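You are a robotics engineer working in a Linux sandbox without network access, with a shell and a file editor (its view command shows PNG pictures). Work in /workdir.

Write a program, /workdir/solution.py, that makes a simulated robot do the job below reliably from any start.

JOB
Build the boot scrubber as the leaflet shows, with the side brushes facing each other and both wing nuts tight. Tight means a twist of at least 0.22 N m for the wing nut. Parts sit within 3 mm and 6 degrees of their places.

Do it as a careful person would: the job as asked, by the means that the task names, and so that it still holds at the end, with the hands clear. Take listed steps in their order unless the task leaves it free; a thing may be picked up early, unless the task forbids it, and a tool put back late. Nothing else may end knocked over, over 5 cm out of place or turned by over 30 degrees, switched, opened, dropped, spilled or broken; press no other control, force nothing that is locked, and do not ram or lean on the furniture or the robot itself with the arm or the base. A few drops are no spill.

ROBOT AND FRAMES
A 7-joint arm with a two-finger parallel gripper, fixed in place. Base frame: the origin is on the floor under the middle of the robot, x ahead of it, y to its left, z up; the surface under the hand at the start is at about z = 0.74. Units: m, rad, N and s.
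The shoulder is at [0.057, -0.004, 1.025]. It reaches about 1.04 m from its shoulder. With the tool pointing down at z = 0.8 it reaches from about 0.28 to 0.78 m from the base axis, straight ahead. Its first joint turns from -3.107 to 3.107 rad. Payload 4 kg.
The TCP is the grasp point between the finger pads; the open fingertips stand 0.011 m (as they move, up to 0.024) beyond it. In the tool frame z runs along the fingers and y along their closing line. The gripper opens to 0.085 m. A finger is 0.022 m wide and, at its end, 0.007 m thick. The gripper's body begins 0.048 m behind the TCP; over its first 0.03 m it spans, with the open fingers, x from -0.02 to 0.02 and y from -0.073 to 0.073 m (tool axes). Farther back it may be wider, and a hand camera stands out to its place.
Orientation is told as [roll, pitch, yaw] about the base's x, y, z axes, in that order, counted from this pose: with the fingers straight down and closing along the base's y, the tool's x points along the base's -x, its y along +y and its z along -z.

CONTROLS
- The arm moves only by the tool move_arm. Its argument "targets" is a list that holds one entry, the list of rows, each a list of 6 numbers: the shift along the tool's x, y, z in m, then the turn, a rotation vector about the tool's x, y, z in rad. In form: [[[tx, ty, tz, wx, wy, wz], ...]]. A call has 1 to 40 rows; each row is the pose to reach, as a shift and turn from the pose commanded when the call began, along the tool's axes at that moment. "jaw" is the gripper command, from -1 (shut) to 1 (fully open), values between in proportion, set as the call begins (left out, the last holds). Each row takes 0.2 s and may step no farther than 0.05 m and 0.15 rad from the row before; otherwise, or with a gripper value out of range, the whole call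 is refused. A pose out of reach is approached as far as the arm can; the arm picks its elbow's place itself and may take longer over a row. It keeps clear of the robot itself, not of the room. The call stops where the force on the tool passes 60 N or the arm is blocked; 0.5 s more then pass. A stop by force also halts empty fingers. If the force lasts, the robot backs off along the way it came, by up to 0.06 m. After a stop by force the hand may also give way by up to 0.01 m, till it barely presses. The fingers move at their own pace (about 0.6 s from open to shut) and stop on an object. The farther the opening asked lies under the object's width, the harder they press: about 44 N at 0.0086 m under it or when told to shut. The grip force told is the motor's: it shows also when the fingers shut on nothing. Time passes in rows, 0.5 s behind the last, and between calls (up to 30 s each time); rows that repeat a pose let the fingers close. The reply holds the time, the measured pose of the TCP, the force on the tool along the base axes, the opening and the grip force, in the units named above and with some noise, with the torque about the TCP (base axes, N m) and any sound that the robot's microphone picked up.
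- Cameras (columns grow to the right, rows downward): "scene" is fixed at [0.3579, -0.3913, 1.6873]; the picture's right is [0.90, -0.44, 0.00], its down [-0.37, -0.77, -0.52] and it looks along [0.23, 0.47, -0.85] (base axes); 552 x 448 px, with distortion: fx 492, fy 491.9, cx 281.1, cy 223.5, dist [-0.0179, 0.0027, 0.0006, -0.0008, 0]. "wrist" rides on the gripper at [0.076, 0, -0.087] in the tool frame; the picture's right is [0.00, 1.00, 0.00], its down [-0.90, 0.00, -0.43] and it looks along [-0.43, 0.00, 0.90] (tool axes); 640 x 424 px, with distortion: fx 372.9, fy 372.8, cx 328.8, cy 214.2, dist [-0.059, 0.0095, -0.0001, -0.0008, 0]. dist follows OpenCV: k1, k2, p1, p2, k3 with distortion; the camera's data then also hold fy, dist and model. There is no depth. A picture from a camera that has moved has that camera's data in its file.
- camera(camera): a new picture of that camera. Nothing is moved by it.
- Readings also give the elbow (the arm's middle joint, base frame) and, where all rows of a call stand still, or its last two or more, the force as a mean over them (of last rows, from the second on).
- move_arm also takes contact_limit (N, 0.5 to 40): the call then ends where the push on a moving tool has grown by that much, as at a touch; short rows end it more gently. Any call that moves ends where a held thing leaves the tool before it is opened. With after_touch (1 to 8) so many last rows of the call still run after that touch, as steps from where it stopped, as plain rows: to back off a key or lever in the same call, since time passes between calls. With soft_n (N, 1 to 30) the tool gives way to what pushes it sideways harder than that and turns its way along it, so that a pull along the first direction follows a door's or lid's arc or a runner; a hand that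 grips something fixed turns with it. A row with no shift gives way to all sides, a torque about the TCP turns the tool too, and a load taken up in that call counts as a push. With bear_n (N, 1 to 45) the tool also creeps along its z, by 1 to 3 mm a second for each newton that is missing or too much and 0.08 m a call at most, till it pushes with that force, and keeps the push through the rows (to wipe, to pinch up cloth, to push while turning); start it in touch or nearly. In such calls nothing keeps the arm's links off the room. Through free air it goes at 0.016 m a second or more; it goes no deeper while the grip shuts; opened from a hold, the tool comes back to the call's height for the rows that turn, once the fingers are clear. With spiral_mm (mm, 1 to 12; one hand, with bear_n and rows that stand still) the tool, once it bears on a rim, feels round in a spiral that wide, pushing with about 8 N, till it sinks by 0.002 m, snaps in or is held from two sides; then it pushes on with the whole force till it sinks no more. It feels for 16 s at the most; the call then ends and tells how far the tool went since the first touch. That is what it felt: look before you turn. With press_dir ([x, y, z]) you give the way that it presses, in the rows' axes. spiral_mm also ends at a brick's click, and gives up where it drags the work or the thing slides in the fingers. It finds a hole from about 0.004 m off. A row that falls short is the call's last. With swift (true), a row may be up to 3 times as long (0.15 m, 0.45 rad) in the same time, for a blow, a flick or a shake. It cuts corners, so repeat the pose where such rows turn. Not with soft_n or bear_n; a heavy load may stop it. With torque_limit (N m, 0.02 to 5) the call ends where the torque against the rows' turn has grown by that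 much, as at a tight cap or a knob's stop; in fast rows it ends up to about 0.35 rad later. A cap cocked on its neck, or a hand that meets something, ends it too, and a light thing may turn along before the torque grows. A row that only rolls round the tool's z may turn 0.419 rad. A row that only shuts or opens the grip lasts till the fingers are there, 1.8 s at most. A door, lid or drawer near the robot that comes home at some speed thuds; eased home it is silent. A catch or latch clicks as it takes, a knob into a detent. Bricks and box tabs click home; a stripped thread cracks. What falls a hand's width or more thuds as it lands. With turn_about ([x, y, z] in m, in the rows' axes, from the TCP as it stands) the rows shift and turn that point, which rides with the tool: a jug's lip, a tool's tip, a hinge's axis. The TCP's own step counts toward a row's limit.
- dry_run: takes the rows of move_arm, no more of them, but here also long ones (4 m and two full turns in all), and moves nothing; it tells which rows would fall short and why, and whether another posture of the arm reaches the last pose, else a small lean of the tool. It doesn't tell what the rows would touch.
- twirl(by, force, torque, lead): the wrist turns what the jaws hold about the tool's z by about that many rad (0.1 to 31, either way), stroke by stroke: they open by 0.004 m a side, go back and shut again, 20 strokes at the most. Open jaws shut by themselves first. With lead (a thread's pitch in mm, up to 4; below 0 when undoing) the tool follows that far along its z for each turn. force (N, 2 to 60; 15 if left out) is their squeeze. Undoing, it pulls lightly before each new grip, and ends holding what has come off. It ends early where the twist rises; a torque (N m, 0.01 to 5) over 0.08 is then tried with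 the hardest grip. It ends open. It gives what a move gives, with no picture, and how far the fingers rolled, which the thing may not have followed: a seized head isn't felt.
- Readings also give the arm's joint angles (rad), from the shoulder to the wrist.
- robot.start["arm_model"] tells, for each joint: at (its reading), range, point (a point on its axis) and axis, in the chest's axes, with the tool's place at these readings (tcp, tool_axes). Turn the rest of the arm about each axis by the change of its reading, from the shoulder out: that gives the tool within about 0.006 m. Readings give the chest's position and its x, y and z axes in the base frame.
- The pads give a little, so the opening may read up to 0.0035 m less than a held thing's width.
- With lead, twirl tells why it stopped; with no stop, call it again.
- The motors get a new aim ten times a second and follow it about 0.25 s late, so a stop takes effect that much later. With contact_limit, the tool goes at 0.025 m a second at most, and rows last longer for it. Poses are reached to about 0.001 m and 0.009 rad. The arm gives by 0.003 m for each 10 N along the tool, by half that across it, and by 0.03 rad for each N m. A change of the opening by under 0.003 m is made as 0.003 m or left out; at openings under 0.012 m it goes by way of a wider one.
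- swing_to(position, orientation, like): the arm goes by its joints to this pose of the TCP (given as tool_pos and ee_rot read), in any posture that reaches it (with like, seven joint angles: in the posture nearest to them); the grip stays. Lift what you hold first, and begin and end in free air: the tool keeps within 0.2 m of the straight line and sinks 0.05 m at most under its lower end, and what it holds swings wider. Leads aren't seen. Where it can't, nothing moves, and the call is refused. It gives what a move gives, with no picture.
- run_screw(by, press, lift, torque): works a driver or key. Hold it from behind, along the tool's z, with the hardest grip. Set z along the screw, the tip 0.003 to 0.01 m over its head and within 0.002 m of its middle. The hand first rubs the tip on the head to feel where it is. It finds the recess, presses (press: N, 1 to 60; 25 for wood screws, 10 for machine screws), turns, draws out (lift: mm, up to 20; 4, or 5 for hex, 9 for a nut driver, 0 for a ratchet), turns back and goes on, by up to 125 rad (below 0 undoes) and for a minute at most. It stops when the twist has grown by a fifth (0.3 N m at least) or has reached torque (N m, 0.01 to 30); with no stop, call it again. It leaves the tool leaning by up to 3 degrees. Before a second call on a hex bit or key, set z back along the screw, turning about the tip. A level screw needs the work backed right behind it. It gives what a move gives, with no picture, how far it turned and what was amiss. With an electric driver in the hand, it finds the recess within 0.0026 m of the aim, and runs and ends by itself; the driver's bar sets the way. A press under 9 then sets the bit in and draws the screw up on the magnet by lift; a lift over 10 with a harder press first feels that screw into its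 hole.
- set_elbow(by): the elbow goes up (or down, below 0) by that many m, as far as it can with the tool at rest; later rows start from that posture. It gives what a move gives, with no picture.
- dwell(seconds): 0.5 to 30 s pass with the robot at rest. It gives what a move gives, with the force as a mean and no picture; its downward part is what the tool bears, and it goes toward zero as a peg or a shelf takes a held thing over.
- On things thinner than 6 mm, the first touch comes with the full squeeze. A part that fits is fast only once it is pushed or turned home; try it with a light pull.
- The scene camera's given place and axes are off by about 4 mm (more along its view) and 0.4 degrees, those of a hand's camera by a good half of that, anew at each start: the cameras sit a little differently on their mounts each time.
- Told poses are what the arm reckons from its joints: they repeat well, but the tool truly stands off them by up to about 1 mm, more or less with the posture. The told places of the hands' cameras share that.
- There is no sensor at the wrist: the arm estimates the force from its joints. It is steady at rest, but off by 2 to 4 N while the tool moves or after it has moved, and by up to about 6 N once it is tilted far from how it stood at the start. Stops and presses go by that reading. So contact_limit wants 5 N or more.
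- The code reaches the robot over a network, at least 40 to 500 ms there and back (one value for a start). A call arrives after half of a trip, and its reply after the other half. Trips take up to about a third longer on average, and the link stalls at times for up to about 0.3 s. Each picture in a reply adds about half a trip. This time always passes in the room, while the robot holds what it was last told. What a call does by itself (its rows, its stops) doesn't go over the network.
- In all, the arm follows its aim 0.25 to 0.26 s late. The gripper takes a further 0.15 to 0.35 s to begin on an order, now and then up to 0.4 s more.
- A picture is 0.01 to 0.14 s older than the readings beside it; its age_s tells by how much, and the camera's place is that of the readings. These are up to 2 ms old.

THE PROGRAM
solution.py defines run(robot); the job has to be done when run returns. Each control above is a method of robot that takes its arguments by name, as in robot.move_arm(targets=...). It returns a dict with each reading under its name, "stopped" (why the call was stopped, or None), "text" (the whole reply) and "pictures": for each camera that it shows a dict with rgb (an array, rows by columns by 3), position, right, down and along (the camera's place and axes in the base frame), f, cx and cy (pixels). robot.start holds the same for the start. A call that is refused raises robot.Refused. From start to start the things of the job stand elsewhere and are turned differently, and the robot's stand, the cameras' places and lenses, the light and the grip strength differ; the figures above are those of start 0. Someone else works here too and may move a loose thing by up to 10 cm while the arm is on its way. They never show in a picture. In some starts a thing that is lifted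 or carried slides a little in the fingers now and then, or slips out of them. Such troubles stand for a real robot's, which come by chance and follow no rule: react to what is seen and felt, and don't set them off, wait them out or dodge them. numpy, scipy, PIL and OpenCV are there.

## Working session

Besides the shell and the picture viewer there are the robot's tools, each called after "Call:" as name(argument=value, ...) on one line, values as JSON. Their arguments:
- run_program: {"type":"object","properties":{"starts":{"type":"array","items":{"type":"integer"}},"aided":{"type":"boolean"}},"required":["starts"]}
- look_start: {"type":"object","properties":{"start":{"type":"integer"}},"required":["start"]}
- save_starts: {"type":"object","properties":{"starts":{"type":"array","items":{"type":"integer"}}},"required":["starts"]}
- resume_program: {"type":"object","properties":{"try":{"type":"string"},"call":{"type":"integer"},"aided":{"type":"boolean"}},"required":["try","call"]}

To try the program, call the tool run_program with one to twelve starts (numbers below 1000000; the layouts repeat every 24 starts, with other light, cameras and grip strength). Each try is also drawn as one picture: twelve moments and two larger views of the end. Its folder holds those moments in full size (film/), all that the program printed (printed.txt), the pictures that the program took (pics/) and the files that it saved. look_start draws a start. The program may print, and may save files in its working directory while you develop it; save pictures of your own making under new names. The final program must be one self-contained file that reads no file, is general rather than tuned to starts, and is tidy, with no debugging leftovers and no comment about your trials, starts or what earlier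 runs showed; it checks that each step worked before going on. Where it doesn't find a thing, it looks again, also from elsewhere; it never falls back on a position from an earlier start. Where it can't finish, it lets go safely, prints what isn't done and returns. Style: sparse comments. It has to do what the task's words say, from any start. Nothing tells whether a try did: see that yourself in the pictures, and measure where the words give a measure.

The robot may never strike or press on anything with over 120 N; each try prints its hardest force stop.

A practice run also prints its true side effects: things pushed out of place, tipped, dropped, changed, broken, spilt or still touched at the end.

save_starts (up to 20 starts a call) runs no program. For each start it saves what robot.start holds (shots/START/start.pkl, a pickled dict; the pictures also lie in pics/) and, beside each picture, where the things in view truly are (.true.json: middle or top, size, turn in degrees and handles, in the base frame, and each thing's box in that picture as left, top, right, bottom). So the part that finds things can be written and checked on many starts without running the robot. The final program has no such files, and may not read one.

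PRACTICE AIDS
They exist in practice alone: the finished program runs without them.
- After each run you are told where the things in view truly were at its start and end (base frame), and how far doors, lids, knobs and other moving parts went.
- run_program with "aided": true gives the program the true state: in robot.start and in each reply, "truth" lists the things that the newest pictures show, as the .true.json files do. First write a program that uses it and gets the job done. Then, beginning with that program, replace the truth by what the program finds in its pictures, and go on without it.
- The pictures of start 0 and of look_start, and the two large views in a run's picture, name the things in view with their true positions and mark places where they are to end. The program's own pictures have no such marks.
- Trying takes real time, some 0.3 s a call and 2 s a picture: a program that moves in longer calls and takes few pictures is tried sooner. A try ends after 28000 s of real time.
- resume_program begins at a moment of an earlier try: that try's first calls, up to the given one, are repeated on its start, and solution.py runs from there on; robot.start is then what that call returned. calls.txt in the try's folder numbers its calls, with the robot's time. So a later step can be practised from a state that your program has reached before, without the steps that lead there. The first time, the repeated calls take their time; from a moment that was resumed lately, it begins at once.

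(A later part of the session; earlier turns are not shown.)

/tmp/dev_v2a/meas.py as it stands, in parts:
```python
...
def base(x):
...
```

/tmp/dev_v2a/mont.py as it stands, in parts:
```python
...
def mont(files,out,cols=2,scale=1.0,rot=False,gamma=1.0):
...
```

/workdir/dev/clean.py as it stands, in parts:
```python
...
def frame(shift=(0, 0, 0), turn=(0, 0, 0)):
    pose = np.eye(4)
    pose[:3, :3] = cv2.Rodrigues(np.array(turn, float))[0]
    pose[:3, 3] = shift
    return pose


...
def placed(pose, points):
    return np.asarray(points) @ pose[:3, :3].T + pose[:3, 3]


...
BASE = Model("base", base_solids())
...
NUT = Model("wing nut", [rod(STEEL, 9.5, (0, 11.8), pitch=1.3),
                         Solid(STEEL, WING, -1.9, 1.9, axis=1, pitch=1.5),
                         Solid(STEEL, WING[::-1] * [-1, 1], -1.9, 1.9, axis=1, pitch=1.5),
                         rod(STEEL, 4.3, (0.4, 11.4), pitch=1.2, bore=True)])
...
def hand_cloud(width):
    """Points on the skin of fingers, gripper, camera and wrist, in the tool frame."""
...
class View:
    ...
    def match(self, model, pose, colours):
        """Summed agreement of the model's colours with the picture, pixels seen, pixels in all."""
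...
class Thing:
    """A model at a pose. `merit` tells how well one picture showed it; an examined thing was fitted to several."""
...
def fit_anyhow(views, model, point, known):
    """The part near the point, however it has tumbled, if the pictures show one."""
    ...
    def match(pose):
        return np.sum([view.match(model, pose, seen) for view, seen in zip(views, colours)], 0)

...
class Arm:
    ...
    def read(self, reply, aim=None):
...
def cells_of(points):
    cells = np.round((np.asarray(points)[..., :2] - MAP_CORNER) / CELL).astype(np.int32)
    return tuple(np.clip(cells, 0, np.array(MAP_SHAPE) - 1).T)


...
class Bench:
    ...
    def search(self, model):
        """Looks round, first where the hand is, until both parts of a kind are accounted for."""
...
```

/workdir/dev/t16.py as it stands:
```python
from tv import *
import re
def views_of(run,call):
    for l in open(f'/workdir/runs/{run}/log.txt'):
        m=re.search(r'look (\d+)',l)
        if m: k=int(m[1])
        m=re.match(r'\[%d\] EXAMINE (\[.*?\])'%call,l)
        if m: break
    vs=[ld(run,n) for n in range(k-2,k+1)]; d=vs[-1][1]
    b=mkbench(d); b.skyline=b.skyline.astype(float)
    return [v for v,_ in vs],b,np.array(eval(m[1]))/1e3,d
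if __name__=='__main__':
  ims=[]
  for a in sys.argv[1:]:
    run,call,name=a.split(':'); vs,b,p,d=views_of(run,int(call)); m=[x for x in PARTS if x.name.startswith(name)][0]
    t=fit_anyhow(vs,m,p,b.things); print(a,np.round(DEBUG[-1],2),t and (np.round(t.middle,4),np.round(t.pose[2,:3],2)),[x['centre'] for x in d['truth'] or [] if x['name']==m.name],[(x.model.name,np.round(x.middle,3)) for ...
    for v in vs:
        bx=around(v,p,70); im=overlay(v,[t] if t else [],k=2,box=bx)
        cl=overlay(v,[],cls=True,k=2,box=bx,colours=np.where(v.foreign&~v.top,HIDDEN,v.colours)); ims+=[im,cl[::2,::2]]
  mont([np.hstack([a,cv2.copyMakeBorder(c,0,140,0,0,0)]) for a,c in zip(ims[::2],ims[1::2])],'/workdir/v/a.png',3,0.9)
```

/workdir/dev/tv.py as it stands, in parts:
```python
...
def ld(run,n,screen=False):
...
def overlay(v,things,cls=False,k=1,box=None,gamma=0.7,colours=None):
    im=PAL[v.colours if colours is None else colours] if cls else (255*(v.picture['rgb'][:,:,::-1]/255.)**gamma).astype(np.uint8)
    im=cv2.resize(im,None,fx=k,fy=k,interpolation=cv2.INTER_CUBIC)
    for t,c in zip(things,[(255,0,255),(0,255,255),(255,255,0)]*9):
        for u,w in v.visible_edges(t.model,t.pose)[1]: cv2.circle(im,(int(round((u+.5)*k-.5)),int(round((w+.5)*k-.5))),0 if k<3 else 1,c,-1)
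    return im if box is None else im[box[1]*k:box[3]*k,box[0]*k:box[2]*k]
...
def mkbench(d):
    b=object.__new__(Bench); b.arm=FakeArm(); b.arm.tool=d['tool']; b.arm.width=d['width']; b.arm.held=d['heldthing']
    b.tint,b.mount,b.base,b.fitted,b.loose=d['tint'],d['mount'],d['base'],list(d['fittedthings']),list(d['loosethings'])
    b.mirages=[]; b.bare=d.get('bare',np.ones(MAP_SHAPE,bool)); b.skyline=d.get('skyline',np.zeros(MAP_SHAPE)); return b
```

Call:
run_program(starts=[1,3,4,7,10,12,13,16,18,20], aided=true)

```text
start 1: the program ran to its end; ended at 1001 s after 411 calls; force stops 0; side effects: none; picture: runs/020_start1/film.png
truly, at the start (base frame, m): scrubber base middle [0.613, 0.119, 0.795], turned 175.0 degrees; sole brush middle [0.496, 0.463, 0.759], turned -131.0 degrees; riser sleeve middle [0.796, 0.215, 0.76], turned 137.0 degrees; side brush middle [0.405, 0.294, 0.762], turned -123.0 degrees; sole brush middle [0.412, 0.016, 0.759], turned 126.0 degrees; riser sleeve middle [0.786, 0.011, 0.76], turned 63.0 degrees; side brush middle [0.745, -0.197, 0.762], turned -38.0 degrees; wing nut middle [0.505, 0.341, 0.751], turned 123.0 degrees; wing nut middle [0.704, -0.069, 0.751], turned 157.0 degrees
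truly, at the end (base frame, m): scrubber base middle [0.612, 0.117, 0.795], turned 174.0 degrees; sole brush middle [0.616, 0.157, 0.771], turned 174.0 degrees; side brush middle [0.532, 0.124, 0.814], turned 174.0 degrees; sole brush middle [0.607, 0.077, 0.771], turned 174.0 degrees; side brush middle [0.691, 0.109, 0.814], turned -7.0 degrees; wing nut middle [0.849, 0.119, 0.749], turned -85.0 degrees; wing nut middle [0.703, 0.108, 0.848], turned -147.0 degrees; leaflet middle [0.964, 0.158, 0.873], turned -90.0 degrees
setback: the sole brush slipped out of the fingers
setback: the riser sleeve slipped out of the fingers
setback: the wing nut slipped out of the fingers
setback: no part can be grasped
setback: no part can be grasped
setback: no part can be grasped
setback: no part can be grasped
setback: no part can be grasped
setback: no part can be grasped
setback: no part can be grasped
setback: no part can be grasped
setback: no part can be grasped
setback: no part can be grasped
setback: no part can be grasped
setback: no part can be grasped
setback: no part can be grasped
Not done, as no part can be grasped. Still to be fitted: wing nut.

start 3: the program ran to its end; ended at 1001 s after 437 calls; force stops 0; side effects: none; picture: runs/020_start3/film.png
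truly, at the start (base frame, m): scrubber base middle [0.648, 0.232, 0.795], turned -79.0 degrees; sole brush middle [0.784, 0.495, 0.759], turned 13.0 degrees; riser sleeve middle [0.538, 0.414, 0.76], turned 168.0 degrees; side brush middle [0.671, 0.586, 0.762], turned 105.0 degrees; sole brush middle [0.649, 0.027, 0.759], turned -116.0 degrees; riser sleeve middle [0.504, 0.144, 0.76], turned 117.0 degrees; side brush middle [0.418, 0.132, 0.762], turned -31.0 degrees; wing nut middle [0.468, 0.365, 0.751], turned 154.0 degrees; wing nut middle [0.307, 0.09, 0.751], turned -163.0 degrees
truly, at the end (base frame, m): scrubber base middle [0.648, 0.232, 0.795], turned -79.0 degrees; sole brush middle [0.688, 0.24, 0.771], turned 101.0 degrees; side brush middle [0.634, 0.311, 0.814], turned 100.0 degrees; sole brush middle [0.609, 0.226, 0.771], turned -79.0 degrees; riser sleeve middle [0.665, 0.142, 0.772], turned 171.0 degrees; side brush middle [0.664, 0.155, 0.814], turned -80.0 degrees; wing nut middle [0.631, 0.323, 0.848], turned -110.0 degrees; wing nut middle [0.665, 0.142, 0.848], turned -145.0 degrees; leaflet middle [0.897, 0.229, 0.873], turned -87.0 degrees
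setback: the riser sleeve slipped out of the fingers
setback: the side brush slipped out of the fingers
setback: the wing nut slipped out of the fingers
The boot scrubber is built and both wing nuts are tight.

start 4: the program ran to its end; ended at 780 s after 371 calls; force stops 0; side effects: none; picture: runs/020_start4/film.png
truly, at the start (base frame, m): scrubber base middle [0.719, 0.135, 0.795], turned -146.0 degrees; sole brush middle [0.637, 0.51, 0.759], turned 77.0 degrees; riser sleeve middle [0.55, 0.274, 0.76], turned 14.0 degrees; side brush middle [0.445, 0.255, 0.762], turned -12.0 degrees; sole brush middle [0.592, -0.15, 0.759], turned 22.0 degrees; riser sleeve middle [0.898, -0.095, 0.76], turned 175.0 degrees; side brush middle [0.522, -0.021, 0.762], turned -178.0 degrees; wing nut middle [0.508, 0.175, 0.751], turned 89.0 degrees; wing nut middle [0.742, -0.225, 0.751], turned -112.0 degrees
truly, at the end (base frame, m): scrubber base middle [0.648, 0.107, 0.795], turned -137.0 degrees; sole brush middle [0.621, 0.136, 0.771], turned 43.0 degrees; side brush middle [0.591, 0.053, 0.814], turned -137.0 degrees; sole brush middle [0.676, 0.078, 0.771], turned 43.0 degrees; riser sleeve middle [0.716, 0.17, 0.772], turned -74.0 degrees; side brush middle [0.707, 0.163, 0.814], turned 43.0 degrees; wing nut middle [0.581, 0.044, 0.848], turned 31.0 degrees; wing nut middle [0.716, 0.17, 0.848], turned -139.0 degrees; leaflet middle [0.982, 0.245, 0.873], turned -91.0 degrees
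setback: the riser sleeve slipped out of the fingers
setback: the wing nut slipped out of the fingers
The boot scrubber is built and both wing nuts are tight.

start 7: the program ran to its end; ended at 1301 s after 501 calls; force stops 0; side effects: none; picture: runs/020_start7/film.png
truly, at the start (base frame, m): scrubber base middle [0.436, 0.128, 0.795], turned -103.0 degrees; sole brush middle [0.684, 0.496, 0.759], turned 13.0 degrees; riser sleeve middle [0.59, 0.438, 0.76], turned 177.0 degrees; side brush middle [0.582, 0.611, 0.762], turned -149.0 degrees; sole brush middle [0.668, 0.084, 0.759], turned 153.0 degrees; riser sleeve middle [0.694, 0.18, 0.76], turned -4.0 degrees; side brush middle [0.483, -0.148, 0.762], turned 8.0 degrees; wing nut middle [0.357, 0.36, 0.751], turned -90.0 degrees; wing nut middle [0.624, 0.27, 0.751], turned 149.0 degrees
truly, at the end (base frame, m): scrubber base middle [0.436, 0.128, 0.795], turned -103.0 degrees; sole brush middle [0.397, 0.138, 0.771], turned 77.0 degrees; side brush middle [0.418, 0.051, 0.814], turned -103.0 degrees; sole brush middle [0.475, 0.12, 0.771], turned -103.0 degrees; side brush middle [0.454, 0.207, 0.814], turned 77.0 degrees; wing nut middle [0.456, 0.218, 0.848], turned -116.0 degrees; wing nut middle [0.416, 0.039, 0.848], turned -143.0 degrees
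setback: the riser sleeve slipped out of the fingers
setback: the side brush slipped out of the fingers
setback: a side brush is nowhere to be seen
setback: the wing nut slipped out of the fingers
setback: the wing nut is no longer where it was
The boot scrubber is built and both wing nuts are tight.

start 10: the program ran to its end; ended at 2353 s after 820 calls; force stops 0; side effects: none; picture: runs/020_start10/film.png
truly, at the start (base frame, m): scrubber base middle [0.453, 0.068, 0.795], turned 155.0 degrees; sole brush middle [0.602, 0.374, 0.759], turned 131.0 degrees; riser sleeve middle [0.545, 0.266, 0.76], turned 48.0 degrees; side brush middle [0.532, 0.507, 0.762], turned -136.0 degrees; sole brush middle [0.705, -0.206, 0.759], turned 49.0 degrees; riser sleeve middle [0.743, 0.078, 0.76], turned 121.0 degrees; side brush middle [0.525, -0.292, 0.762], turned 155.0 degrees; wing nut middle [0.741, 0.22, 0.751], turned 102.0 degrees; wing nut middle [0.658, 0.089, 0.751], turned 5.0 degrees
truly, at the end (base frame, m): scrubber base middle [0.453, 0.068, 0.795], turned 155.0 degrees; sole brush middle [0.858, 0.384, 0.761], turned 171.0 degrees; riser sleeve middle [0.545, 0.266, 0.76], turned 48.0 degrees; side brush middle [0.532, 0.507, 0.762], turned -136.0 degrees; sole brush middle [0.705, -0.206, 0.759], turned 49.0 degrees; riser sleeve middle [0.743, 0.078, 0.76], turned 121.0 degrees; side brush middle [0.525, -0.292, 0.762], turned 155.0 degrees; wing nut middle [0.741, 0.22, 0.751], turned 102.0 degrees; wing nut middle [0.658, 0.089, 0.751], turned 5.0 degrees
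setback: the sole brush slipped out of the fingers
setback: a sole brush is nowhere to be seen
setback: a sole brush is nowhere to be seen
setback: a sole brush is nowhere to be seen
setback: a sole brush is nowhere to be seen
setback: a sole brush is nowhere to be seen
setback: a sole brush is nowhere to be seen
setback: a sole brush is nowhere to be seen
setback: a sole brush is nowhere to be seen
setback: a sole brush is nowhere to be seen
setback: a sole brush is nowhere to be seen
setback: a sole brush is nowhere to be seen
setback: a sole brush is nowhere to be seen
setback: a sole brush is nowhere to be seen
Not done, as a sole brush is nowhere to be seen. Still to be fitted: sole brush, sole brush, riser sleeve, riser sleeve, side brush, side brush, wing nut, wing nut.

start 12: the program ran to its end; ended at 1175 s after 468 calls; force stops 0; side effects: none; picture: runs/020_start12/film.png
truly, at the start (base frame, m): scrubber base middle [0.61, 0.1, 0.795], turned -90.0 degrees; sole brush middle [0.792, 0.383, 0.759], turned -42.0 degrees; riser sleeve middle [0.4, 0.205, 0.76], turned -53.0 degrees; side brush middle [0.567, 0.334, 0.762], turned 54.0 degrees; sole brush middle [0.716, -0.223, 0.759], turned -3.0 degrees; riser sleeve middle [0.543, -0.071, 0.76], turned 45.0 degrees; side brush middle [0.461, -0.305, 0.762], turned 0.0 degrees; wing nut middle [0.479, 0.031, 0.751], turned 102.0 degrees; wing nut middle [0.476, -0.119, 0.751], turned 148.0 degrees
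truly, at the end (base frame, m): scrubber base middle [0.616, 0.085, 0.795], turned -88.0 degrees; sole brush middle [0.656, 0.087, 0.771], turned 92.0 degrees; side brush middle [0.614, 0.165, 0.814], turned 93.0 degrees; sole brush middle [0.576, 0.084, 0.771], turned 92.0 degrees; side brush middle [0.618, 0.006, 0.814], turned -89.0 degrees; wing nut middle [0.613, 0.177, 0.848], turned -133.0 degrees; wing nut middle [0.619, -0.007, 0.848], turned -154.0 degrees; leaflet middle [0.876, 0.079, 0.873], turned -101.0 degrees
setback: the sole brush slipped out of the fingers
setback: the riser sleeve slipped out of the fingers
setback: the side brush slipped out of the fingers
setback: the side brush does not go onto its seat
setback: the wing nut slipped out of the fingers
The boot scrubber is built and both wing nuts are tight.

start 13: the program ran to its end; ended at 760 s after 290 calls; force stops 0; side effects: none; picture: runs/020_start13/film.png
truly, at the start (base frame, m): scrubber base middle [0.561, -0.165, 0.795], turned 99.0 degrees; sole brush middle [0.803, 0.466, 0.759], turned 167.0 degrees; riser sleeve middle [0.627, 0.101, 0.76], turned 72.0 degrees; side brush middle [0.573, 0.561, 0.762], turned -113.0 degrees; sole brush middle [0.533, 0.087, 0.759], turned 137.0 degrees; riser sleeve middle [0.726, 0.256, 0.76], turned -66.0 degrees; side brush middle [0.75, 0.044, 0.762], turned 123.0 degrees; wing nut middle [0.52, 0.367, 0.751], turned -74.0 degrees; wing nut middle [0.747, -0.119, 0.751], turned -56.0 degrees
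truly, at the end (base frame, m): scrubber base middle [0.561, -0.165, 0.795], turned 99.0 degrees; sole brush middle [0.6, -0.159, 0.771], turned 99.0 degrees; riser sleeve middle [0.685, -0.233, 0.75], turned -74.0 degrees; side brush middle [0.573, 0.561, 0.762], turned -113.0 degrees; sole brush middle [0.521, -0.172, 0.771], turned 99.0 degrees; riser sleeve middle [0.546, -0.074, 0.772], turned -176.0 degrees; side brush middle [0.75, 0.044, 0.762], turned 123.0 degrees; wing nut middle [0.52, 0.367, 0.751], turned -74.0 degrees; wing nut middle [0.747, -0.119, 0.751], turned -56.0 degrees
setback: the riser sleeve slipped out of the fingers
setback: the hand met something on its way in
setback: the hand met something on its way in
setback: the hand met something on its way in
setback: the hand met something on its way in
setback: the hand met something on its way in
setback: the hand met something on its way in
setback: the hand met something on its way in
setback: the hand met something on its way in
setback: the hand met something on its way in
setback: the hand met something on its way in
setback: the hand met something on its way in
setback: the hand met something on its way in
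setback: the hand met something on its way in
Not done, as the hand met something on its way in. Still to be fitted: riser sleeve, side brush, side brush, wing nut, wing nut.

start 16: the program ran to its end; ended at 3617 s after 1226 calls; force stops 0; side effects: none; picture: runs/020_start16/film.png
truly, at the start (base frame, m): scrubber base middle [0.685, 0.059, 0.795], turned 75.0 degrees; sole brush middle [0.437, 0.118, 0.759], turned 64.0 degrees; riser sleeve middle [0.609, 0.417, 0.76], turned 107.0 degrees; side brush middle [0.611, 0.283, 0.762], turned 10.0 degrees; sole brush middle [0.546, -0.185, 0.759], turned -163.0 degrees; riser sleeve middle [0.654, -0.199, 0.76], turned 60.0 degrees; side brush middle [0.67, -0.315, 0.762], turned 46.0 degrees; wing nut middle [0.72, 0.27, 0.751], turned 54.0 degrees; wing nut middle [0.535, -0.105, 0.751], turned -92.0 degrees
truly, at the end (base frame, m): scrubber base middle [0.685, 0.059, 0.795], turned 74.0 degrees; sole brush middle [0.647, 0.07, 0.771], turned 75.0 degrees; side brush middle [0.664, -0.018, 0.814], turned -106.0 degrees; sole brush middle [0.724, 0.049, 0.771], turned -105.0 degrees; side brush middle [0.707, 0.136, 0.814], turned 74.0 degrees; wing nut middle [0.725, 0.11, 0.845], turned -134.0 degrees; wing nut middle [0.661, -0.03, 0.848], turned -151.0 degrees; leaflet middle [0.968, 0.105, 0.873], turned -90.0 degrees
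setback: the fingers did not close on what they should have
setback: the riser sleeve slipped out of the fingers
setback: the wing nut slipped out of the fingers
setback: the wing nut slipped out of the fingers
setback: the wing nut slipped out of the fingers
setback: a wing nut is nowhere to be seen
setback: a wing nut is nowhere to be seen
setback: a wing nut is nowhere to be seen
setback: a wing nut is nowhere to be seen
setback: the wing nut is no longer where it was
setback: a wing nut is nowhere to be seen
setback: a wing nut is nowhere to be seen
setback: the wing nut is no longer where it was
setback: no part can be grasped
setback: a wing nut is nowhere to be seen
setback: a wing nut is nowhere to be seen
Not done, as a wing nut is nowhere to be seen. Still to be fitted: wing nut.

start 18: the program ran to its end; ended at 759 s after 325 calls; force stops 0; side effects: none; picture: runs/020_start18/film.png
truly, at the start (base frame, m): scrubber base middle [0.544, 0.113, 0.795], turned -24.0 degrees; sole brush middle [0.723, 0.358, 0.759], turned -126.0 degrees; riser sleeve middle [0.423, 0.297, 0.76], turned -71.0 degrees; side brush middle [0.512, 0.54, 0.762], turned -118.0 degrees; sole brush middle [0.622, -0.115, 0.759], turned -91.0 degrees; riser sleeve middle [0.604, 0.295, 0.76], turned 122.0 degrees; side brush middle [0.505, -0.077, 0.762], turned 85.0 degrees; wing nut middle [0.623, 0.477, 0.751], turned -105.0 degrees; wing nut middle [0.504, -0.259, 0.751], turned -94.0 degrees
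truly, at the end (base frame, m): scrubber base middle [0.544, 0.113, 0.795], turned -24.0 degrees; sole brush middle [0.56, 0.15, 0.771], turned 156.0 degrees; side brush middle [0.617, 0.081, 0.814], turned -24.0 degrees; sole brush middle [0.528, 0.077, 0.771], turned -24.0 degrees; riser sleeve middle [0.628, 0.076, 0.772], turned 71.0 degrees; side brush middle [0.471, 0.146, 0.814], turned 156.0 degrees; wing nut middle [0.46, 0.151, 0.848], turned -139.0 degrees; wing nut middle [0.628, 0.076, 0.848], turned 40.0 degrees; leaflet middle [0.885, 0.163, 0.873], turned -90.0 degrees
setback: the riser sleeve slipped out of the fingers
The boot scrubber is built and both wing nuts are tight.

start 20: the program ran to its end; ended at 932 s after 364 calls; force stops 0; side effects: none; picture: runs/020_start20/film.png
truly, at the start (base frame, m): scrubber base middle [0.61, 0.318, 0.795], turned 98.0 degrees; sole brush middle [0.76, 0.68, 0.759], turned -167.0 degrees; riser sleeve middle [0.451, 0.517, 0.76], turned 121.0 degrees; side brush middle [0.375, 0.698, 0.762], turned -39.0 degrees; sole brush middle [0.755, 0.05, 0.759], turned 124.0 degrees; riser sleeve middle [0.409, 0.471, 0.76], turned 178.0 degrees; side brush middle [0.432, 0.117, 0.762], turned -149.0 degrees; wing nut middle [0.536, 0.594, 0.751], turned 157.0 degrees; wing nut middle [0.484, 0.28, 0.751], turned 82.0 degrees
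truly, at the end (base frame, m): scrubber base middle [0.61, 0.318, 0.795], turned 98.0 degrees; sole brush middle [0.57, 0.313, 0.771], turned -83.0 degrees; side brush middle [0.599, 0.398, 0.814], turned 98.0 degrees; sole brush middle [0.649, 0.324, 0.771], turned -82.0 degrees; side brush middle [0.621, 0.238, 0.814], turned -82.0 degrees; wing nut middle [0.597, 0.409, 0.848], turned -111.0 degrees; wing nut middle [0.622, 0.227, 0.848], turned 51.0 degrees; leaflet middle [0.878, 0.405, 0.873], turned -89.0 degrees
setback: the wing nut slipped out of the fingers
setback: the wing nut slipped out of the fingers
setback: the fingers did not close on what they should have
The boot scrubber is built and both wing nuts are tight.
```

```bash
cd /workdir; c() { sed 's/Mz.* w / w /; s/ q \[[^]]*\]//; s/    . move//; s/riser //' | cut -c1-${1:-170}; }; grep -B6 -m2 "hand met" runs/020_start13/log.txt | grep -v look | tail -4 | c 230; echo; grep -E "EXAM|DROP" runs/020_start10/log.txt | head -5 | c 110;  grep -E "EXAM|DROP" runs/020_start16/log.txt | awk '/DROP wing/{k++} k>=1' | sed -n '1,8p' | c 130; grep -B12 -m1 "does not go" runs/020_start12/log.txt | grep -E "HOLD|contact|bear" | c 150; grep -m1 -B1 "PLAN none" runs/020_start1/log.txt | c 150
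```

```text
[115] 1 {'jaw': 0.13} p [635.7, -247.1, 851.5] r [0.0, 0.504, -2.85] F [-1.0, 1.0, 0.4]  w 0.0482 0.0
[116] 5 {'contact_limit': 12} p [663.5, -240.0, 801.9] r [0.004, 0.497, -2.848] F [-1.7, 1.2, 2.3]  w 0.0482 0.0 stopped in row 4: the force on the tool changed by as much as was asked; the commanded pose now lies on the ro
[116] EXTRA stopped in row 4: the force on the tool changed by as much as was asked; the commanded pose now lies on the ro
[116] SETBACK the hand met something on its way in

[26] DROP sole brush leaflet [-208.0, -425.0, 113.0]
[38] EXAMINE [835.2, 390.8, 760.0] [[0.72, 0.6, 1.0]] [] 3s
[46] EXAMINE [666.2, -218.4, 760.0] [[0.73, 0.5, 0.24]] [] 3s
[58] EXAMINE [877.1, 379.3, 760.0] [[0.69, 0.61, 1.0]] [] 3s
[74] EXAMINE [726.5, -161.3, 760.0] [[0.55, 0.26, 0.22]] [] 3s
[172] DROP wing nut base [27.0, -52.0, 143.0]
[184] EXAMINE [498.1, -106.5, 760.0] [[0.8, 0.72, 1.0]] ['wing nut [506.3, -110.6, 749.7] yaw -112.4 tilt 93.0 m2316x err [-0.8, -
[190] EXAMINE [799.5, 103.1, 760.0] [[0.79, 0.55, 0.82]] ['wing nut [506.3, -110.6, 749.7] yaw -112.4 tilt 93.0 m2316x err [-0.8, 
[208] EXAMINE [500.9, -102.4, 760.0] [[0.79, 0.7, 1.0]] ['wing nut [506.3, -110.6, 749.7] yaw -112.4 tilt 93.0 m1876x err [-0.8, -
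[216] EXAMINE [843.7, 105.2, 760.0] [[0.37, 0.0, 0.0]] ['wing nut [506.3, -110.6, 749.7] yaw -112.4 tilt 93.0 m1688x err [-0.8, -0
[219] EXAMINE [226.0, -112.3, 760.0] [] ['wing nut [506.3, -110.6, 749.7] yaw -112.4 tilt 93.0 m1688x err [-0.8, -0.3, 0.2] tyaw -
[225] EXAMINE [831.0, 63.4, 760.0] [[0.38, 0.0, 0.0]] ['wing nut [506.3, -110.6, 749.7] yaw -112.4 tilt 93.0 m1688x err [-0.8, -0.
[233] EXAMINE [819.2, -86.4, 760.0] [[0.34, 0.59, 0.47]] ['wing nut [506.3, -110.6, 749.7] yaw -112.4 tilt 93.0 m1520x err [-0.8, 
[206] HOLD side brush 0.87 mid [0.0, 0.1, 0.1] turn [-0.1, 0.0, 0.0] err [0.8, -0.1, 0.3] tyaw -90.0 ttilt 180
[208] 4 {'contact_limit': 7} p [610.9, 19.6, 892.0] r [-0.003, -0.003, -3.14] F [0.6, 0.8, 0.4]  w 0.052 39.0 stopped in row 2: the force on the tool 
[209] 2 {'bear_n': 8, 'spiral_mm': 3} p [609.2, 25.0, 871.1] r [0.009, 0.011, 3.138] F [-0.9, 1.1, -0.5]  w 0.052 39.2 the tool went since the first t
[209] EXTRA the tool went since the first touch: [-0.0017, 0.0053, -0.0207] stopped in row 2: it sank and bears again, or is held from two sides; the 
[210] 3 {'contact_limit': 7} p [609.5, 24.8, 871.0] r [0.01, 0.011, 3.138] F [-1.5, 1.0, 1.7]  w 0.052 39.1 stopped in row 1: the force on the tool ch
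[293] SEARCHED wing nut ['wing nut [837.9, 117.7, 749.2] yaw 95.4 tilt 90.3 m2012x err [-0.2, -0.3, 0.1] tyaw -85.0 ttilt 90']
[293] PLAN none 2.1s
```

```bash
cd /workdir/dev; python3 - <<'E'
from tv import *
from t16 import views_of
import re
ims=[]
def last_look(run,call):
    for l in open(f'/workdir/runs/{run}/log.txt'):
        m=re.match(r'\[(\d+)\]   look (\d+)',l)
        if m and int(m[1])<=call: k=int(m[2])
    return k
v,d=ld('020_start13',last_look('020_start13',116)); ims.append(overlay(v,[]))
b=mkbench(d); print(np.round(placed(inv(b.base),[0.6635,-0.240,0.8019]),3),[np.round(placed(inv(b.base),t.middle),3) for t in b.loose if t.examined])
ims.append(overlay(views_of('020_start10',58)[0][1],[]))
v,d=ld('020_start12',last_look('020_start12',206)); ims.append(overlay(v,[]))
ims.append(overlay(views_of('020_start1',293)[0][1],[]))
mont(ims,'/workdir/v/a.png',2,0.7)
E
grep -B1 -m1 "does not go" ../runs/020_start12/log.txt | cut -c1-100;  grep "PLAN" ../runs/020_start13/log.txt | tail -2 | cut -c1-260
```

```text
[0.091 0.089 0.062] [array([0.088, 0.111, 0.011])]
[211]    . move 2  p [609.2, 24.1, 904.4] r [0.009, 0.009, 3.138] F [-0.4, 1.1, -1.5] Mz -0.06 w 0.0
[211] SETBACK the side brush does not go onto its seat
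[281] PLAN spot [0.54, 0.14, 0.77, -0.85, 0.03, 1.54] riser sleeve [703.4, -227.2, 750.1] yaw 16.8 tilt 88.7 m4796x err [-0.7, 0.0, 0.5] tyaw -74.0 ttilt 90 polar [0.66, -0.36, 0.77, 0.3, -0.4, 0.66] w 22.0 open 0.04 0.3s
[284] PLAN spot [0.54, 0.14, 0.77, -0.85, 0.03, 1.54] riser sleeve [703.4, -227.2, 750.1] yaw 16.8 tilt 88.7 m0x err [-0.7, 0.0, 0.5] tyaw -74.0 ttilt 90 polar [0.66, -0.36, 0.77, 0.3, -0.4, 0.66] w 22.0 open 0.04 0.3s
```

View /workdir/v/a.png

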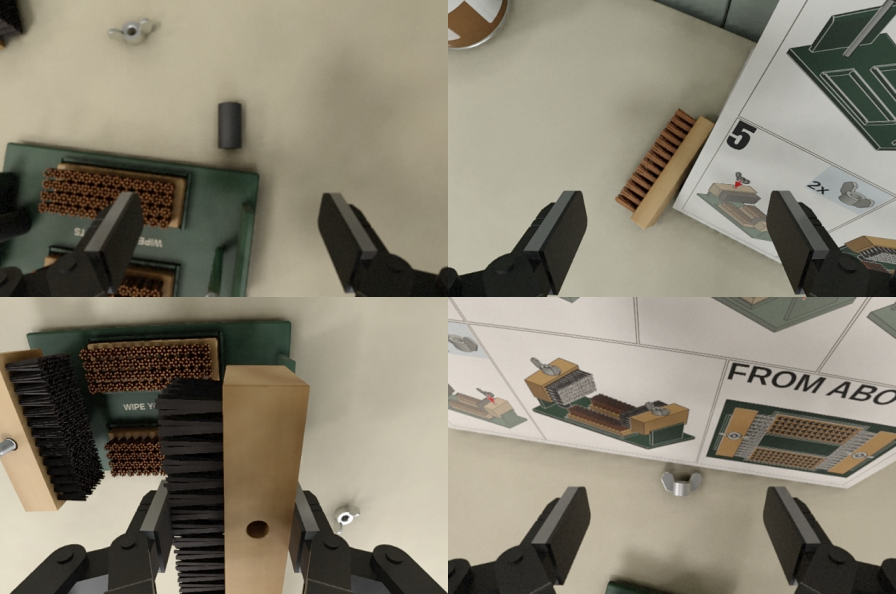

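```bash
cd /workdir/dev; cat > t17.py <<'E'
from tv import *
import re,glob
for f in sorted(glob.glob(f'/workdir/runs/{sys.argv[1]}/log.txt')):
    run=f.split('/')[-2]; L=open(f).read().split('\n'); seen=0
    for i,l in enumerate(L):
        m=re.search(r'  look (\d+)',l)
        if m: k=int(m[1])
        if 'PLAN' in l: pl=l
        if 'hand met' in l and seen<3:
            seen+=1
            m=re.search(r' p (\[.*?\]) r (\[.*?\]) F (\[.*?\])',L[i-2]); tool=frame(np.array(eval(m[1]))/1e3); tool[:3,:3]=Rotation.from_euler('xyz',eval(m[2])).as_matrix()@np.diag([-1,1,-1])
            d=ld(run,k)[1]; b=mkbench(d); hand=hand_cloud(round(float(re.search(r' w (\S+)',L[i-2])[1]),3)); best=[]
            for t in [Thing(BASE,b.base)]+[Thing(x.model,b.base@x.pose) for x in b.fitted]+b.loose:
                p=placed(inv(tool)@t.pose,t.model.cloud); from scipy.spatial import cKDTree; dist=cKDTree(hand).query(p)[0]; j=dist.argmin()
                best.append((round(dist[j]*1e3),t.model.name[:4],np.round(p[j]*1e3).astype(int).tolist()))
            print(run,L[i].split()[0],m[1],m[3],sorted(best)[:2],re.search(r'err \[.*?\]',pl)[0] if 'err' in pl else '')
E
python3 t17.py '0[12][09]_*'; python3 - <<'E'
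from t16 import *
vs,b,p,d=views_of('020_start1',293); t=fit_anyhow(vs,NUT,p,b.things); b.loose.append(t)
x,y=cells_of(t.middle); print(t.middle); print(np.round(b.skyline[x-6:x+6,y]*1e3))
E
```

```text
019_start0 [185] [567.5, 225.8, 805.2] [0.0, -2.0, 1.6] [(3, 'rise', [-3, -12, 24]), (4, 'base', [-7, -55, -44])] err [0.0, -0.1, 0.4]
019_start17 [222] [791.7, -193.0, 839.1] [1.0, -0.3, -0.4] [(80, 'wing', [-15, -4, 81]), (170, 'side', [-199, 97, -107])] err [0.6, -0.4, 0.0]
019_start17 [237] [791.9, -198.3, 830.5] [0.0, -2.0, -1.5] [(70, 'wing', [-15, -6, 70]), (170, 'side', [-199, 97, -117])] err [0.1, -0.6, 1.3]
020_start13 [100] [661.3, -239.7, 802.4] [-0.2, 1.8, 2.7] [(12, 'base', [-50, -9, -81]), (16, 'sole', [-27, -44, -1])] err [-0.7, 0.2, 1.2]
020_start13 [116] [663.5, -240.0, 801.9] [-1.7, 1.2, 2.3] [(14, 'base', [-51, -10, -83]), (17, 'sole', [-28, -45, -2])] err [-0.8, 0.0, 0.8]
020_start13 [131] [663.5, -239.9, 802.1] [-1.1, 0.5, 0.9] [(14, 'base', [-51, -10, -83]), (17, 'sole', [-29, -45, -2])] err [-0.8, 0.1, 1.0]
[0.8486679  0.11867245 0.74918685]
[ 0.  0.  0.  0.  0.  0.  0.  0.  0.  0.  0. 15.]
```

```bash
cd /workdir/dev; ls; wc -l a_geom.py b_see.py c_arm.py d_bench.py e_plan.py f_job.py; cat mk.sh; cat a_geom.py
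```

```text
a_geom.py
b_see.py
c_arm.py
clean.py
colors.py
d_bench.py
drop_exp.py
e_plan.py
ed.py
f_job.py
fit0.py
lg.sh
lib0.py
meas.py
meas2.py
mk.sh
mont.py
nutlog.py
old
reach.py
sheet.py
shots.py
t10.py
t11.py
t12.py
t13.py
t14.py
t15.py
t16.py
t17.py
t2.py
t3.py
t4.py
t5.py
t6.py
t7.py
t8.py
t9.py
tsee.py
tv.py
x.npy
z_awk.py
z_debug.py
z_log.py
z_nut.py
z_stress.py
  256 a_geom.py
  413 b_see.py
  198 c_arm.py
  261 d_bench.py
  294 e_plan.py
  315 f_job.py
 1737 total
#!/bin/bash
cd /workdir/dev
cat a_geom.py b_see.py c_arm.py d_bench.py e_plan.py f_job.py > clean.py
if [ "$1" = final ]; then grep -v 'DEBUG.append' clean.py > ../solution.py
elif [ "$1" = stress ]; then (cat clean.py z_debug.py; echo "SEED = ${2:-0}"; cat z_stress.py) > ../solution.py
elif [ "$1" = awk ]; then (cat clean.py z_debug.py; echo "SEED = ${2:-0}; CHANCE = ${3:-dict(so=.25, ri=.7, si=.25, wi=.7)}"; cat z_awk.py) > ../solution.py
else cat clean.py z_debug.py > ../solution.py; fi
python3 -c "
import ast;ast.parse(open('../solution.py').read())"
"""Builds the boot scrubber: sole brushes, riser sleeves, side brushes, wing nuts.

Parts are found in the hand camera's pictures by fitting solid models to colours and edges.
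Poses are 4 x 4 matrices in the base frame; units are m, rad and N.
"""
from collections import namedtuple
from contextlib import suppress
from functools import cached_property, lru_cache, partial
from itertools import product

import cv2
import numpy as np
from numpy.linalg import inv, norm
from scipy.ndimage import gaussian_filter
from scipy.spatial.transform import Rotation

PI = np.pi
TABLE_Z = 0.74
MM = 0.001
UP = np.array([0.0, 0.0, 1.0])


class Setback(Exception):
    """A step did not work out and has to be tried afresh."""


def frame(shift=(0, 0, 0), turn=(0, 0, 0)):
    pose = np.eye(4)
    pose[:3, :3] = cv2.Rodrigues(np.array(turn, float))[0]
    pose[:3, 3] = shift
    return pose


def spun(angle):
    return frame(turn=(0, 0, angle))


def raised(pose, height):
    return frame((0, 0, height)) @ pose


def backed(tool, distance):
    return tool @ frame((0, 0, -distance))


def placed(pose, points):
    return np.asarray(points) @ pose[:3, :3].T + pose[:3, 3]


def stepped(pose, step):
    return pose @ frame(step[:3], step[3:])


def nudged(pose, about, step):
    """The pose after a shift and turn told in the frame `about`."""
    return stepped(about, step) @ inv(about) @ pose


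def offset(start, end):
    """Shift and rotation vector from one pose to another, in the axes of the first."""
    change = inv(start) @ end
    return np.r_[change[:3, 3], Rotation.from_matrix(change[:3, :3]).as_rotvec()]


def apart(one, other):
    step = offset(one, other)
    return norm(step[:3]), norm(step[3:])


def alike(one, other, shift, turn):
    return all(np.less(apart(one, other), (shift, turn)))


def wrap(angle):
    return (angle + PI) % (2 * PI) - PI


def heading(vector):
    return np.arctan2(vector[1], vector[0])


def unit(vector):
    return vector / np.maximum(norm(vector, axis=-1, keepdims=True), 1e-12)


def between(one, other):
    """Rotation vector of the least turn that takes one direction to another."""
    return unit(np.cross(one, other) + [1e-9, 0, 0]) * np.arccos(np.clip(np.dot(one, other), -1, 1))


# ---------------------------------------------------------------- shapes

TABLE, GREEN, WOOD, BROWN, BLACK, STEEL, HIDDEN = range(7)

# How well a pixel of each colour (columns) agrees with a material (rows).
AGREEMENT = np.array([
    [1.0, -1.0, -1.0, -1.0, -1.0, -1.0, 0],
    [-1.0, 1.0, -0.5, -0.5, 0.0, 0.0, 0],
    [-1.0, -1.0, 1.0, 0.3, -0.7, -0.7, 0],
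    [-1.0, -1.0, 0.0, 1.0, 0.0, -0.7, 0],
    [-1.0, -0.7, -1.0, -0.3, 1.0, 0.3, 0],
    [-0.2, -0.3, -0.3, -0.3, 0.2, 1.0, 0],
], np.float32)


class Solid:
    """A convex outline (in mm, counter-clockwise) drawn out along one axis.

    With a pitch, its edges are sampled that finely for fitting. A bore only marks its mouths.
    """

    def __init__(self, stuff, outline, low, high, axis=2, pitch=None, bore=False):
        self.stuff, self.bore = stuff, bore
        outline = np.array(outline, float) * MM
        sides = np.roll(outline, -1, 0) - outline
        normals = np.insert(unit(sides[:, ::-1] * [1, -1]), axis, 0, 1)
        bottom, top = (np.insert(outline, axis, level * MM, 1) for level in (low, high))
        up = np.eye(3)[axis]
        self.corners = np.vstack([bottom, top])
        self.planes = np.vstack([np.c_[normals, -(normals * bottom).sum(1)], [*up, -high * MM], [*-up, low * MM]])
        lines = []
        for i in range(len(outline) if pitch else 0):
            for ring, cap in ((bottom, -up), (top, up)):
                lines.append((ring[i], ring[(i + 1) % len(ring)], cap if bore else normals[i], cap))
            if not bore:
                lines.append((bottom[i], top[i], normals[i - 1], normals[i]))
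        samples = []
        for start, end, left, right in lines:
            count = int(np.ceil(norm(end - start) / (pitch * MM)))
            samples += [[start + (end - start) * (k + 0.5) / count, unit(end - start), left, right]
                        for k in range(count)]
        self.edges = np.array(samples).reshape(-1, 4, 3)

    def at(self, pose):
        """A copy that stands elsewhere and only hides or hinders."""
        copy = object.__new__(Solid)
        copy.stuff, copy.bore, copy.edges = self.stuff, self.bore, self.edges[:0]
        copy.corners, copy.planes = placed(pose, self.corners), self.planes @ inv(pose)
        return copy

    def distance(self, points):
        return (points @ self.planes[:, :3].T + self.planes[:, 3]).max(-1)

    def hides(self, eye, points):
        gap = self.planes[:, :3] @ eye + self.planes[:, 3] + 0.2 * MM
        rate = (points - eye) @ self.planes[:, :3].T
        cross = -gap / np.where(np.abs(rate) < 1e-9, 1e-9, rate)
        enter = np.where(rate < 0, cross, 0).max(1)
        return enter < np.minimum(np.where(rate >= 0, cross, 1).min(1), 1)


def box(stuff, xs, ys, zs, pitch=None):
    (x0, x1), (y0, y1) = sorted(xs), sorted(ys)
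    return Solid(stuff, [(x0, y0), (x1, y0), (x1, y1), (x0, y1)], *zs, pitch=pitch)


def rod(stuff, radius, zs, x=0, **more):
    angles = np.arange(24) * PI / 12
    return Solid(stuff, np.c_[x + radius * np.cos(angles), radius * np.sin(angles)], *zs, **more)


class Model:
    """A rigid thing. Its origin lies in its underside, z points up when it stands as it should."""

    def __init__(self, name, solids):
        self.name, self.parts = name, solids
        self.solids = [solid for solid in solids if not solid.bore]
        self.stuffs = [solid.stuff for solid in self.solids]
        self.edges = np.concatenate([solid.edges for solid in solids])
        self.corners = np.vstack([solid.corners for solid in self.solids])
        self.middles = np.array([solid.corners.mean(0) for solid in self.solids])
        self.splits = np.cumsum([len(solid.corners) for solid in self.solids])[:-1]
        self.cloud = np.vstack([self.corners, self.edges[::2, 0]])
        self.size = np.ptp(self.corners, axis=0)
        self.middle = self.corners.min(0) + self.size / 2

    def among(self, things, pose):
        """The model at this pose together with things that hide parts of it."""
        others = [solid.at(inv(pose) @ thing.pose) for thing in things for solid in thing.model.solids]
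        return Model(self.name, self.parts + others)

    def resting(self, turn, x=0.0, y=0.0):
        """The pose on the table in which the middle is over x, y."""
        pose = frame() @ turn
        pose[:3, 3] = 0
        middle = placed(pose, self.middle)
        pose[:3, 3] = x - middle[0], y - middle[1], TABLE_Z - placed(pose, self.corners)[:, 2].min()
        return pose


PLATE_TOP, STUD_TOP, STUD_X, POCKET_Y = 12 * MM, 111 * MM, 92 * MM, 40 * MM
WING = np.array([(8, 3), (15, 3), (21.5, 15), (19.5, 20.5), (15.5, 22), (11, 20), (7.3, 12)])


def base_solids():
    solids = [box(GREEN, (-120, 120), (-72, 72), (0, 11.7), 5)]
    for s in (1, -1):
        solids += [box(GREEN, (107 * s, 113 * s), (-45, 45), (11.7, 66), 5),
                   box(GREEN, (-59.4, 59.4), (15.5 * s, 64.7 * s), (11.7, 16.7), 6),
                   rod(GREEN, 4, (11.7, 97), 92 * s),
                   rod(STEEL, 4, (97.3, 110.2), 92 * s, pitch=1.2),
                   rod(STEEL, 3, (110.2, 111.2), 92 * s, pitch=1.2)]
    return solids


BASE = Model("base", base_solids())
SOLE = Model("sole brush", [box(WOOD, (-55, 55), (-19.8, 19.8), (0, 16), 2),
                            box(BROWN, (-50, 50), (-18, 18), (16, 38), 8)])
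SIDE = Model("side brush", [box(WOOD, (-59.9, 59.9), (-14, 14), (0, 45), 3),
                            box(BLACK, (-53, 53), (-38, -14), (2.5, 42.5), 12),
                            rod(BLACK, 4.75, (0, 45), pitch=0.7, bore=True)])
SLEEVE = Model("riser sleeve", [rod(BLACK, 11, (0, 40), pitch=2),
                                rod(BLACK, 4.9, (0, 40), pitch=2, bore=True)])
NUT = Model("wing nut", [rod(STEEL, 9.5, (0, 11.8), pitch=1.3),
                         Solid(STEEL, WING, -1.9, 1.9, axis=1, pitch=1.5),
                         Solid(STEEL, WING[::-1] * [-1, 1], -1.9, 1.9, axis=1, pitch=1.5),
                         rod(STEEL, 4.3, (0.4, 11.4), pitch=1.2, bore=True)])
PARTS = (SOLE, SLEEVE, SIDE, NUT)  # in the order of the leaflet, two of each
REVERSIBLE = (SIDE, SLEEVE)
RESTS = np.vstack([np.eye(3), -np.eye(3)])  # which of a part's directions points up


def finger_reach(width):
    """How far the fingertips stand beyond the TCP at this opening."""
    return 0.024 - 0.057 + np.sqrt(0.057 ** 2 - (width / 2 - 0.006) ** 2)


def finger_solids(width):
    half, tip = width / 2 / MM, finger_reach(width) / MM
    solids = []
    for s in (1, -1):
        pad = [(half, tip), (half, tip - 40), (half + 9, tip - 40), (half + 8, tip)]
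        back = [(half + 7, tip - 8), (half + 7, tip - 50), (half + 30, tip - 60), (half + 15, tip - 12)]
        link = [(half + 1, tip - 40), (6, -78), (half + 38, tip - 72), (half + 22, tip - 38)]
        for outline, span in ((pad, 11.5), (back, 12), (link, 20)):
            solids.append(Solid(HIDDEN, (np.array(outline) * [s, 1])[::s], -span, span, axis=0))
    return solids


@lru_cache(maxsize=None)
def hand_cloud(width):
    """Points on the skin of fingers, gripper, camera and wrist, in the tool frame."""
    solids = finger_solids(width) + [box(HIDDEN, (-38, 38), (-45, 45), (-150, -78)),
                                     box(HIDDEN, (-20, 20), (-25, 25), (-78, -48)),
                                     box(HIDDEN, (38, 100), (-30, 30), (-125, -76)),
                                     rod(HIDDEN, 48, (-260, -150)), rod(HIDDEN, 75, (-380, -260))]
    points = []
    for solid in solids:
        ends = solid.corners.reshape(2, -1, 3)
        pitch = 0.005 if solid.corners[:, 2].max() > -0.02 else 0.012
        for i in range(ends.shape[1]):
            across = np.linspace(ends[:, i - 1], ends[:, i], int(norm(ends[0, i] - ends[0, i - 1]) / pitch) + 2)
            points.append(np.linspace(across[:, 0], across[:, 1], int(norm(ends[1, i] - ends[0, i]) / pitch) + 2))
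    return np.vstack([sheet.reshape(-1, 3) for sheet in points])
```

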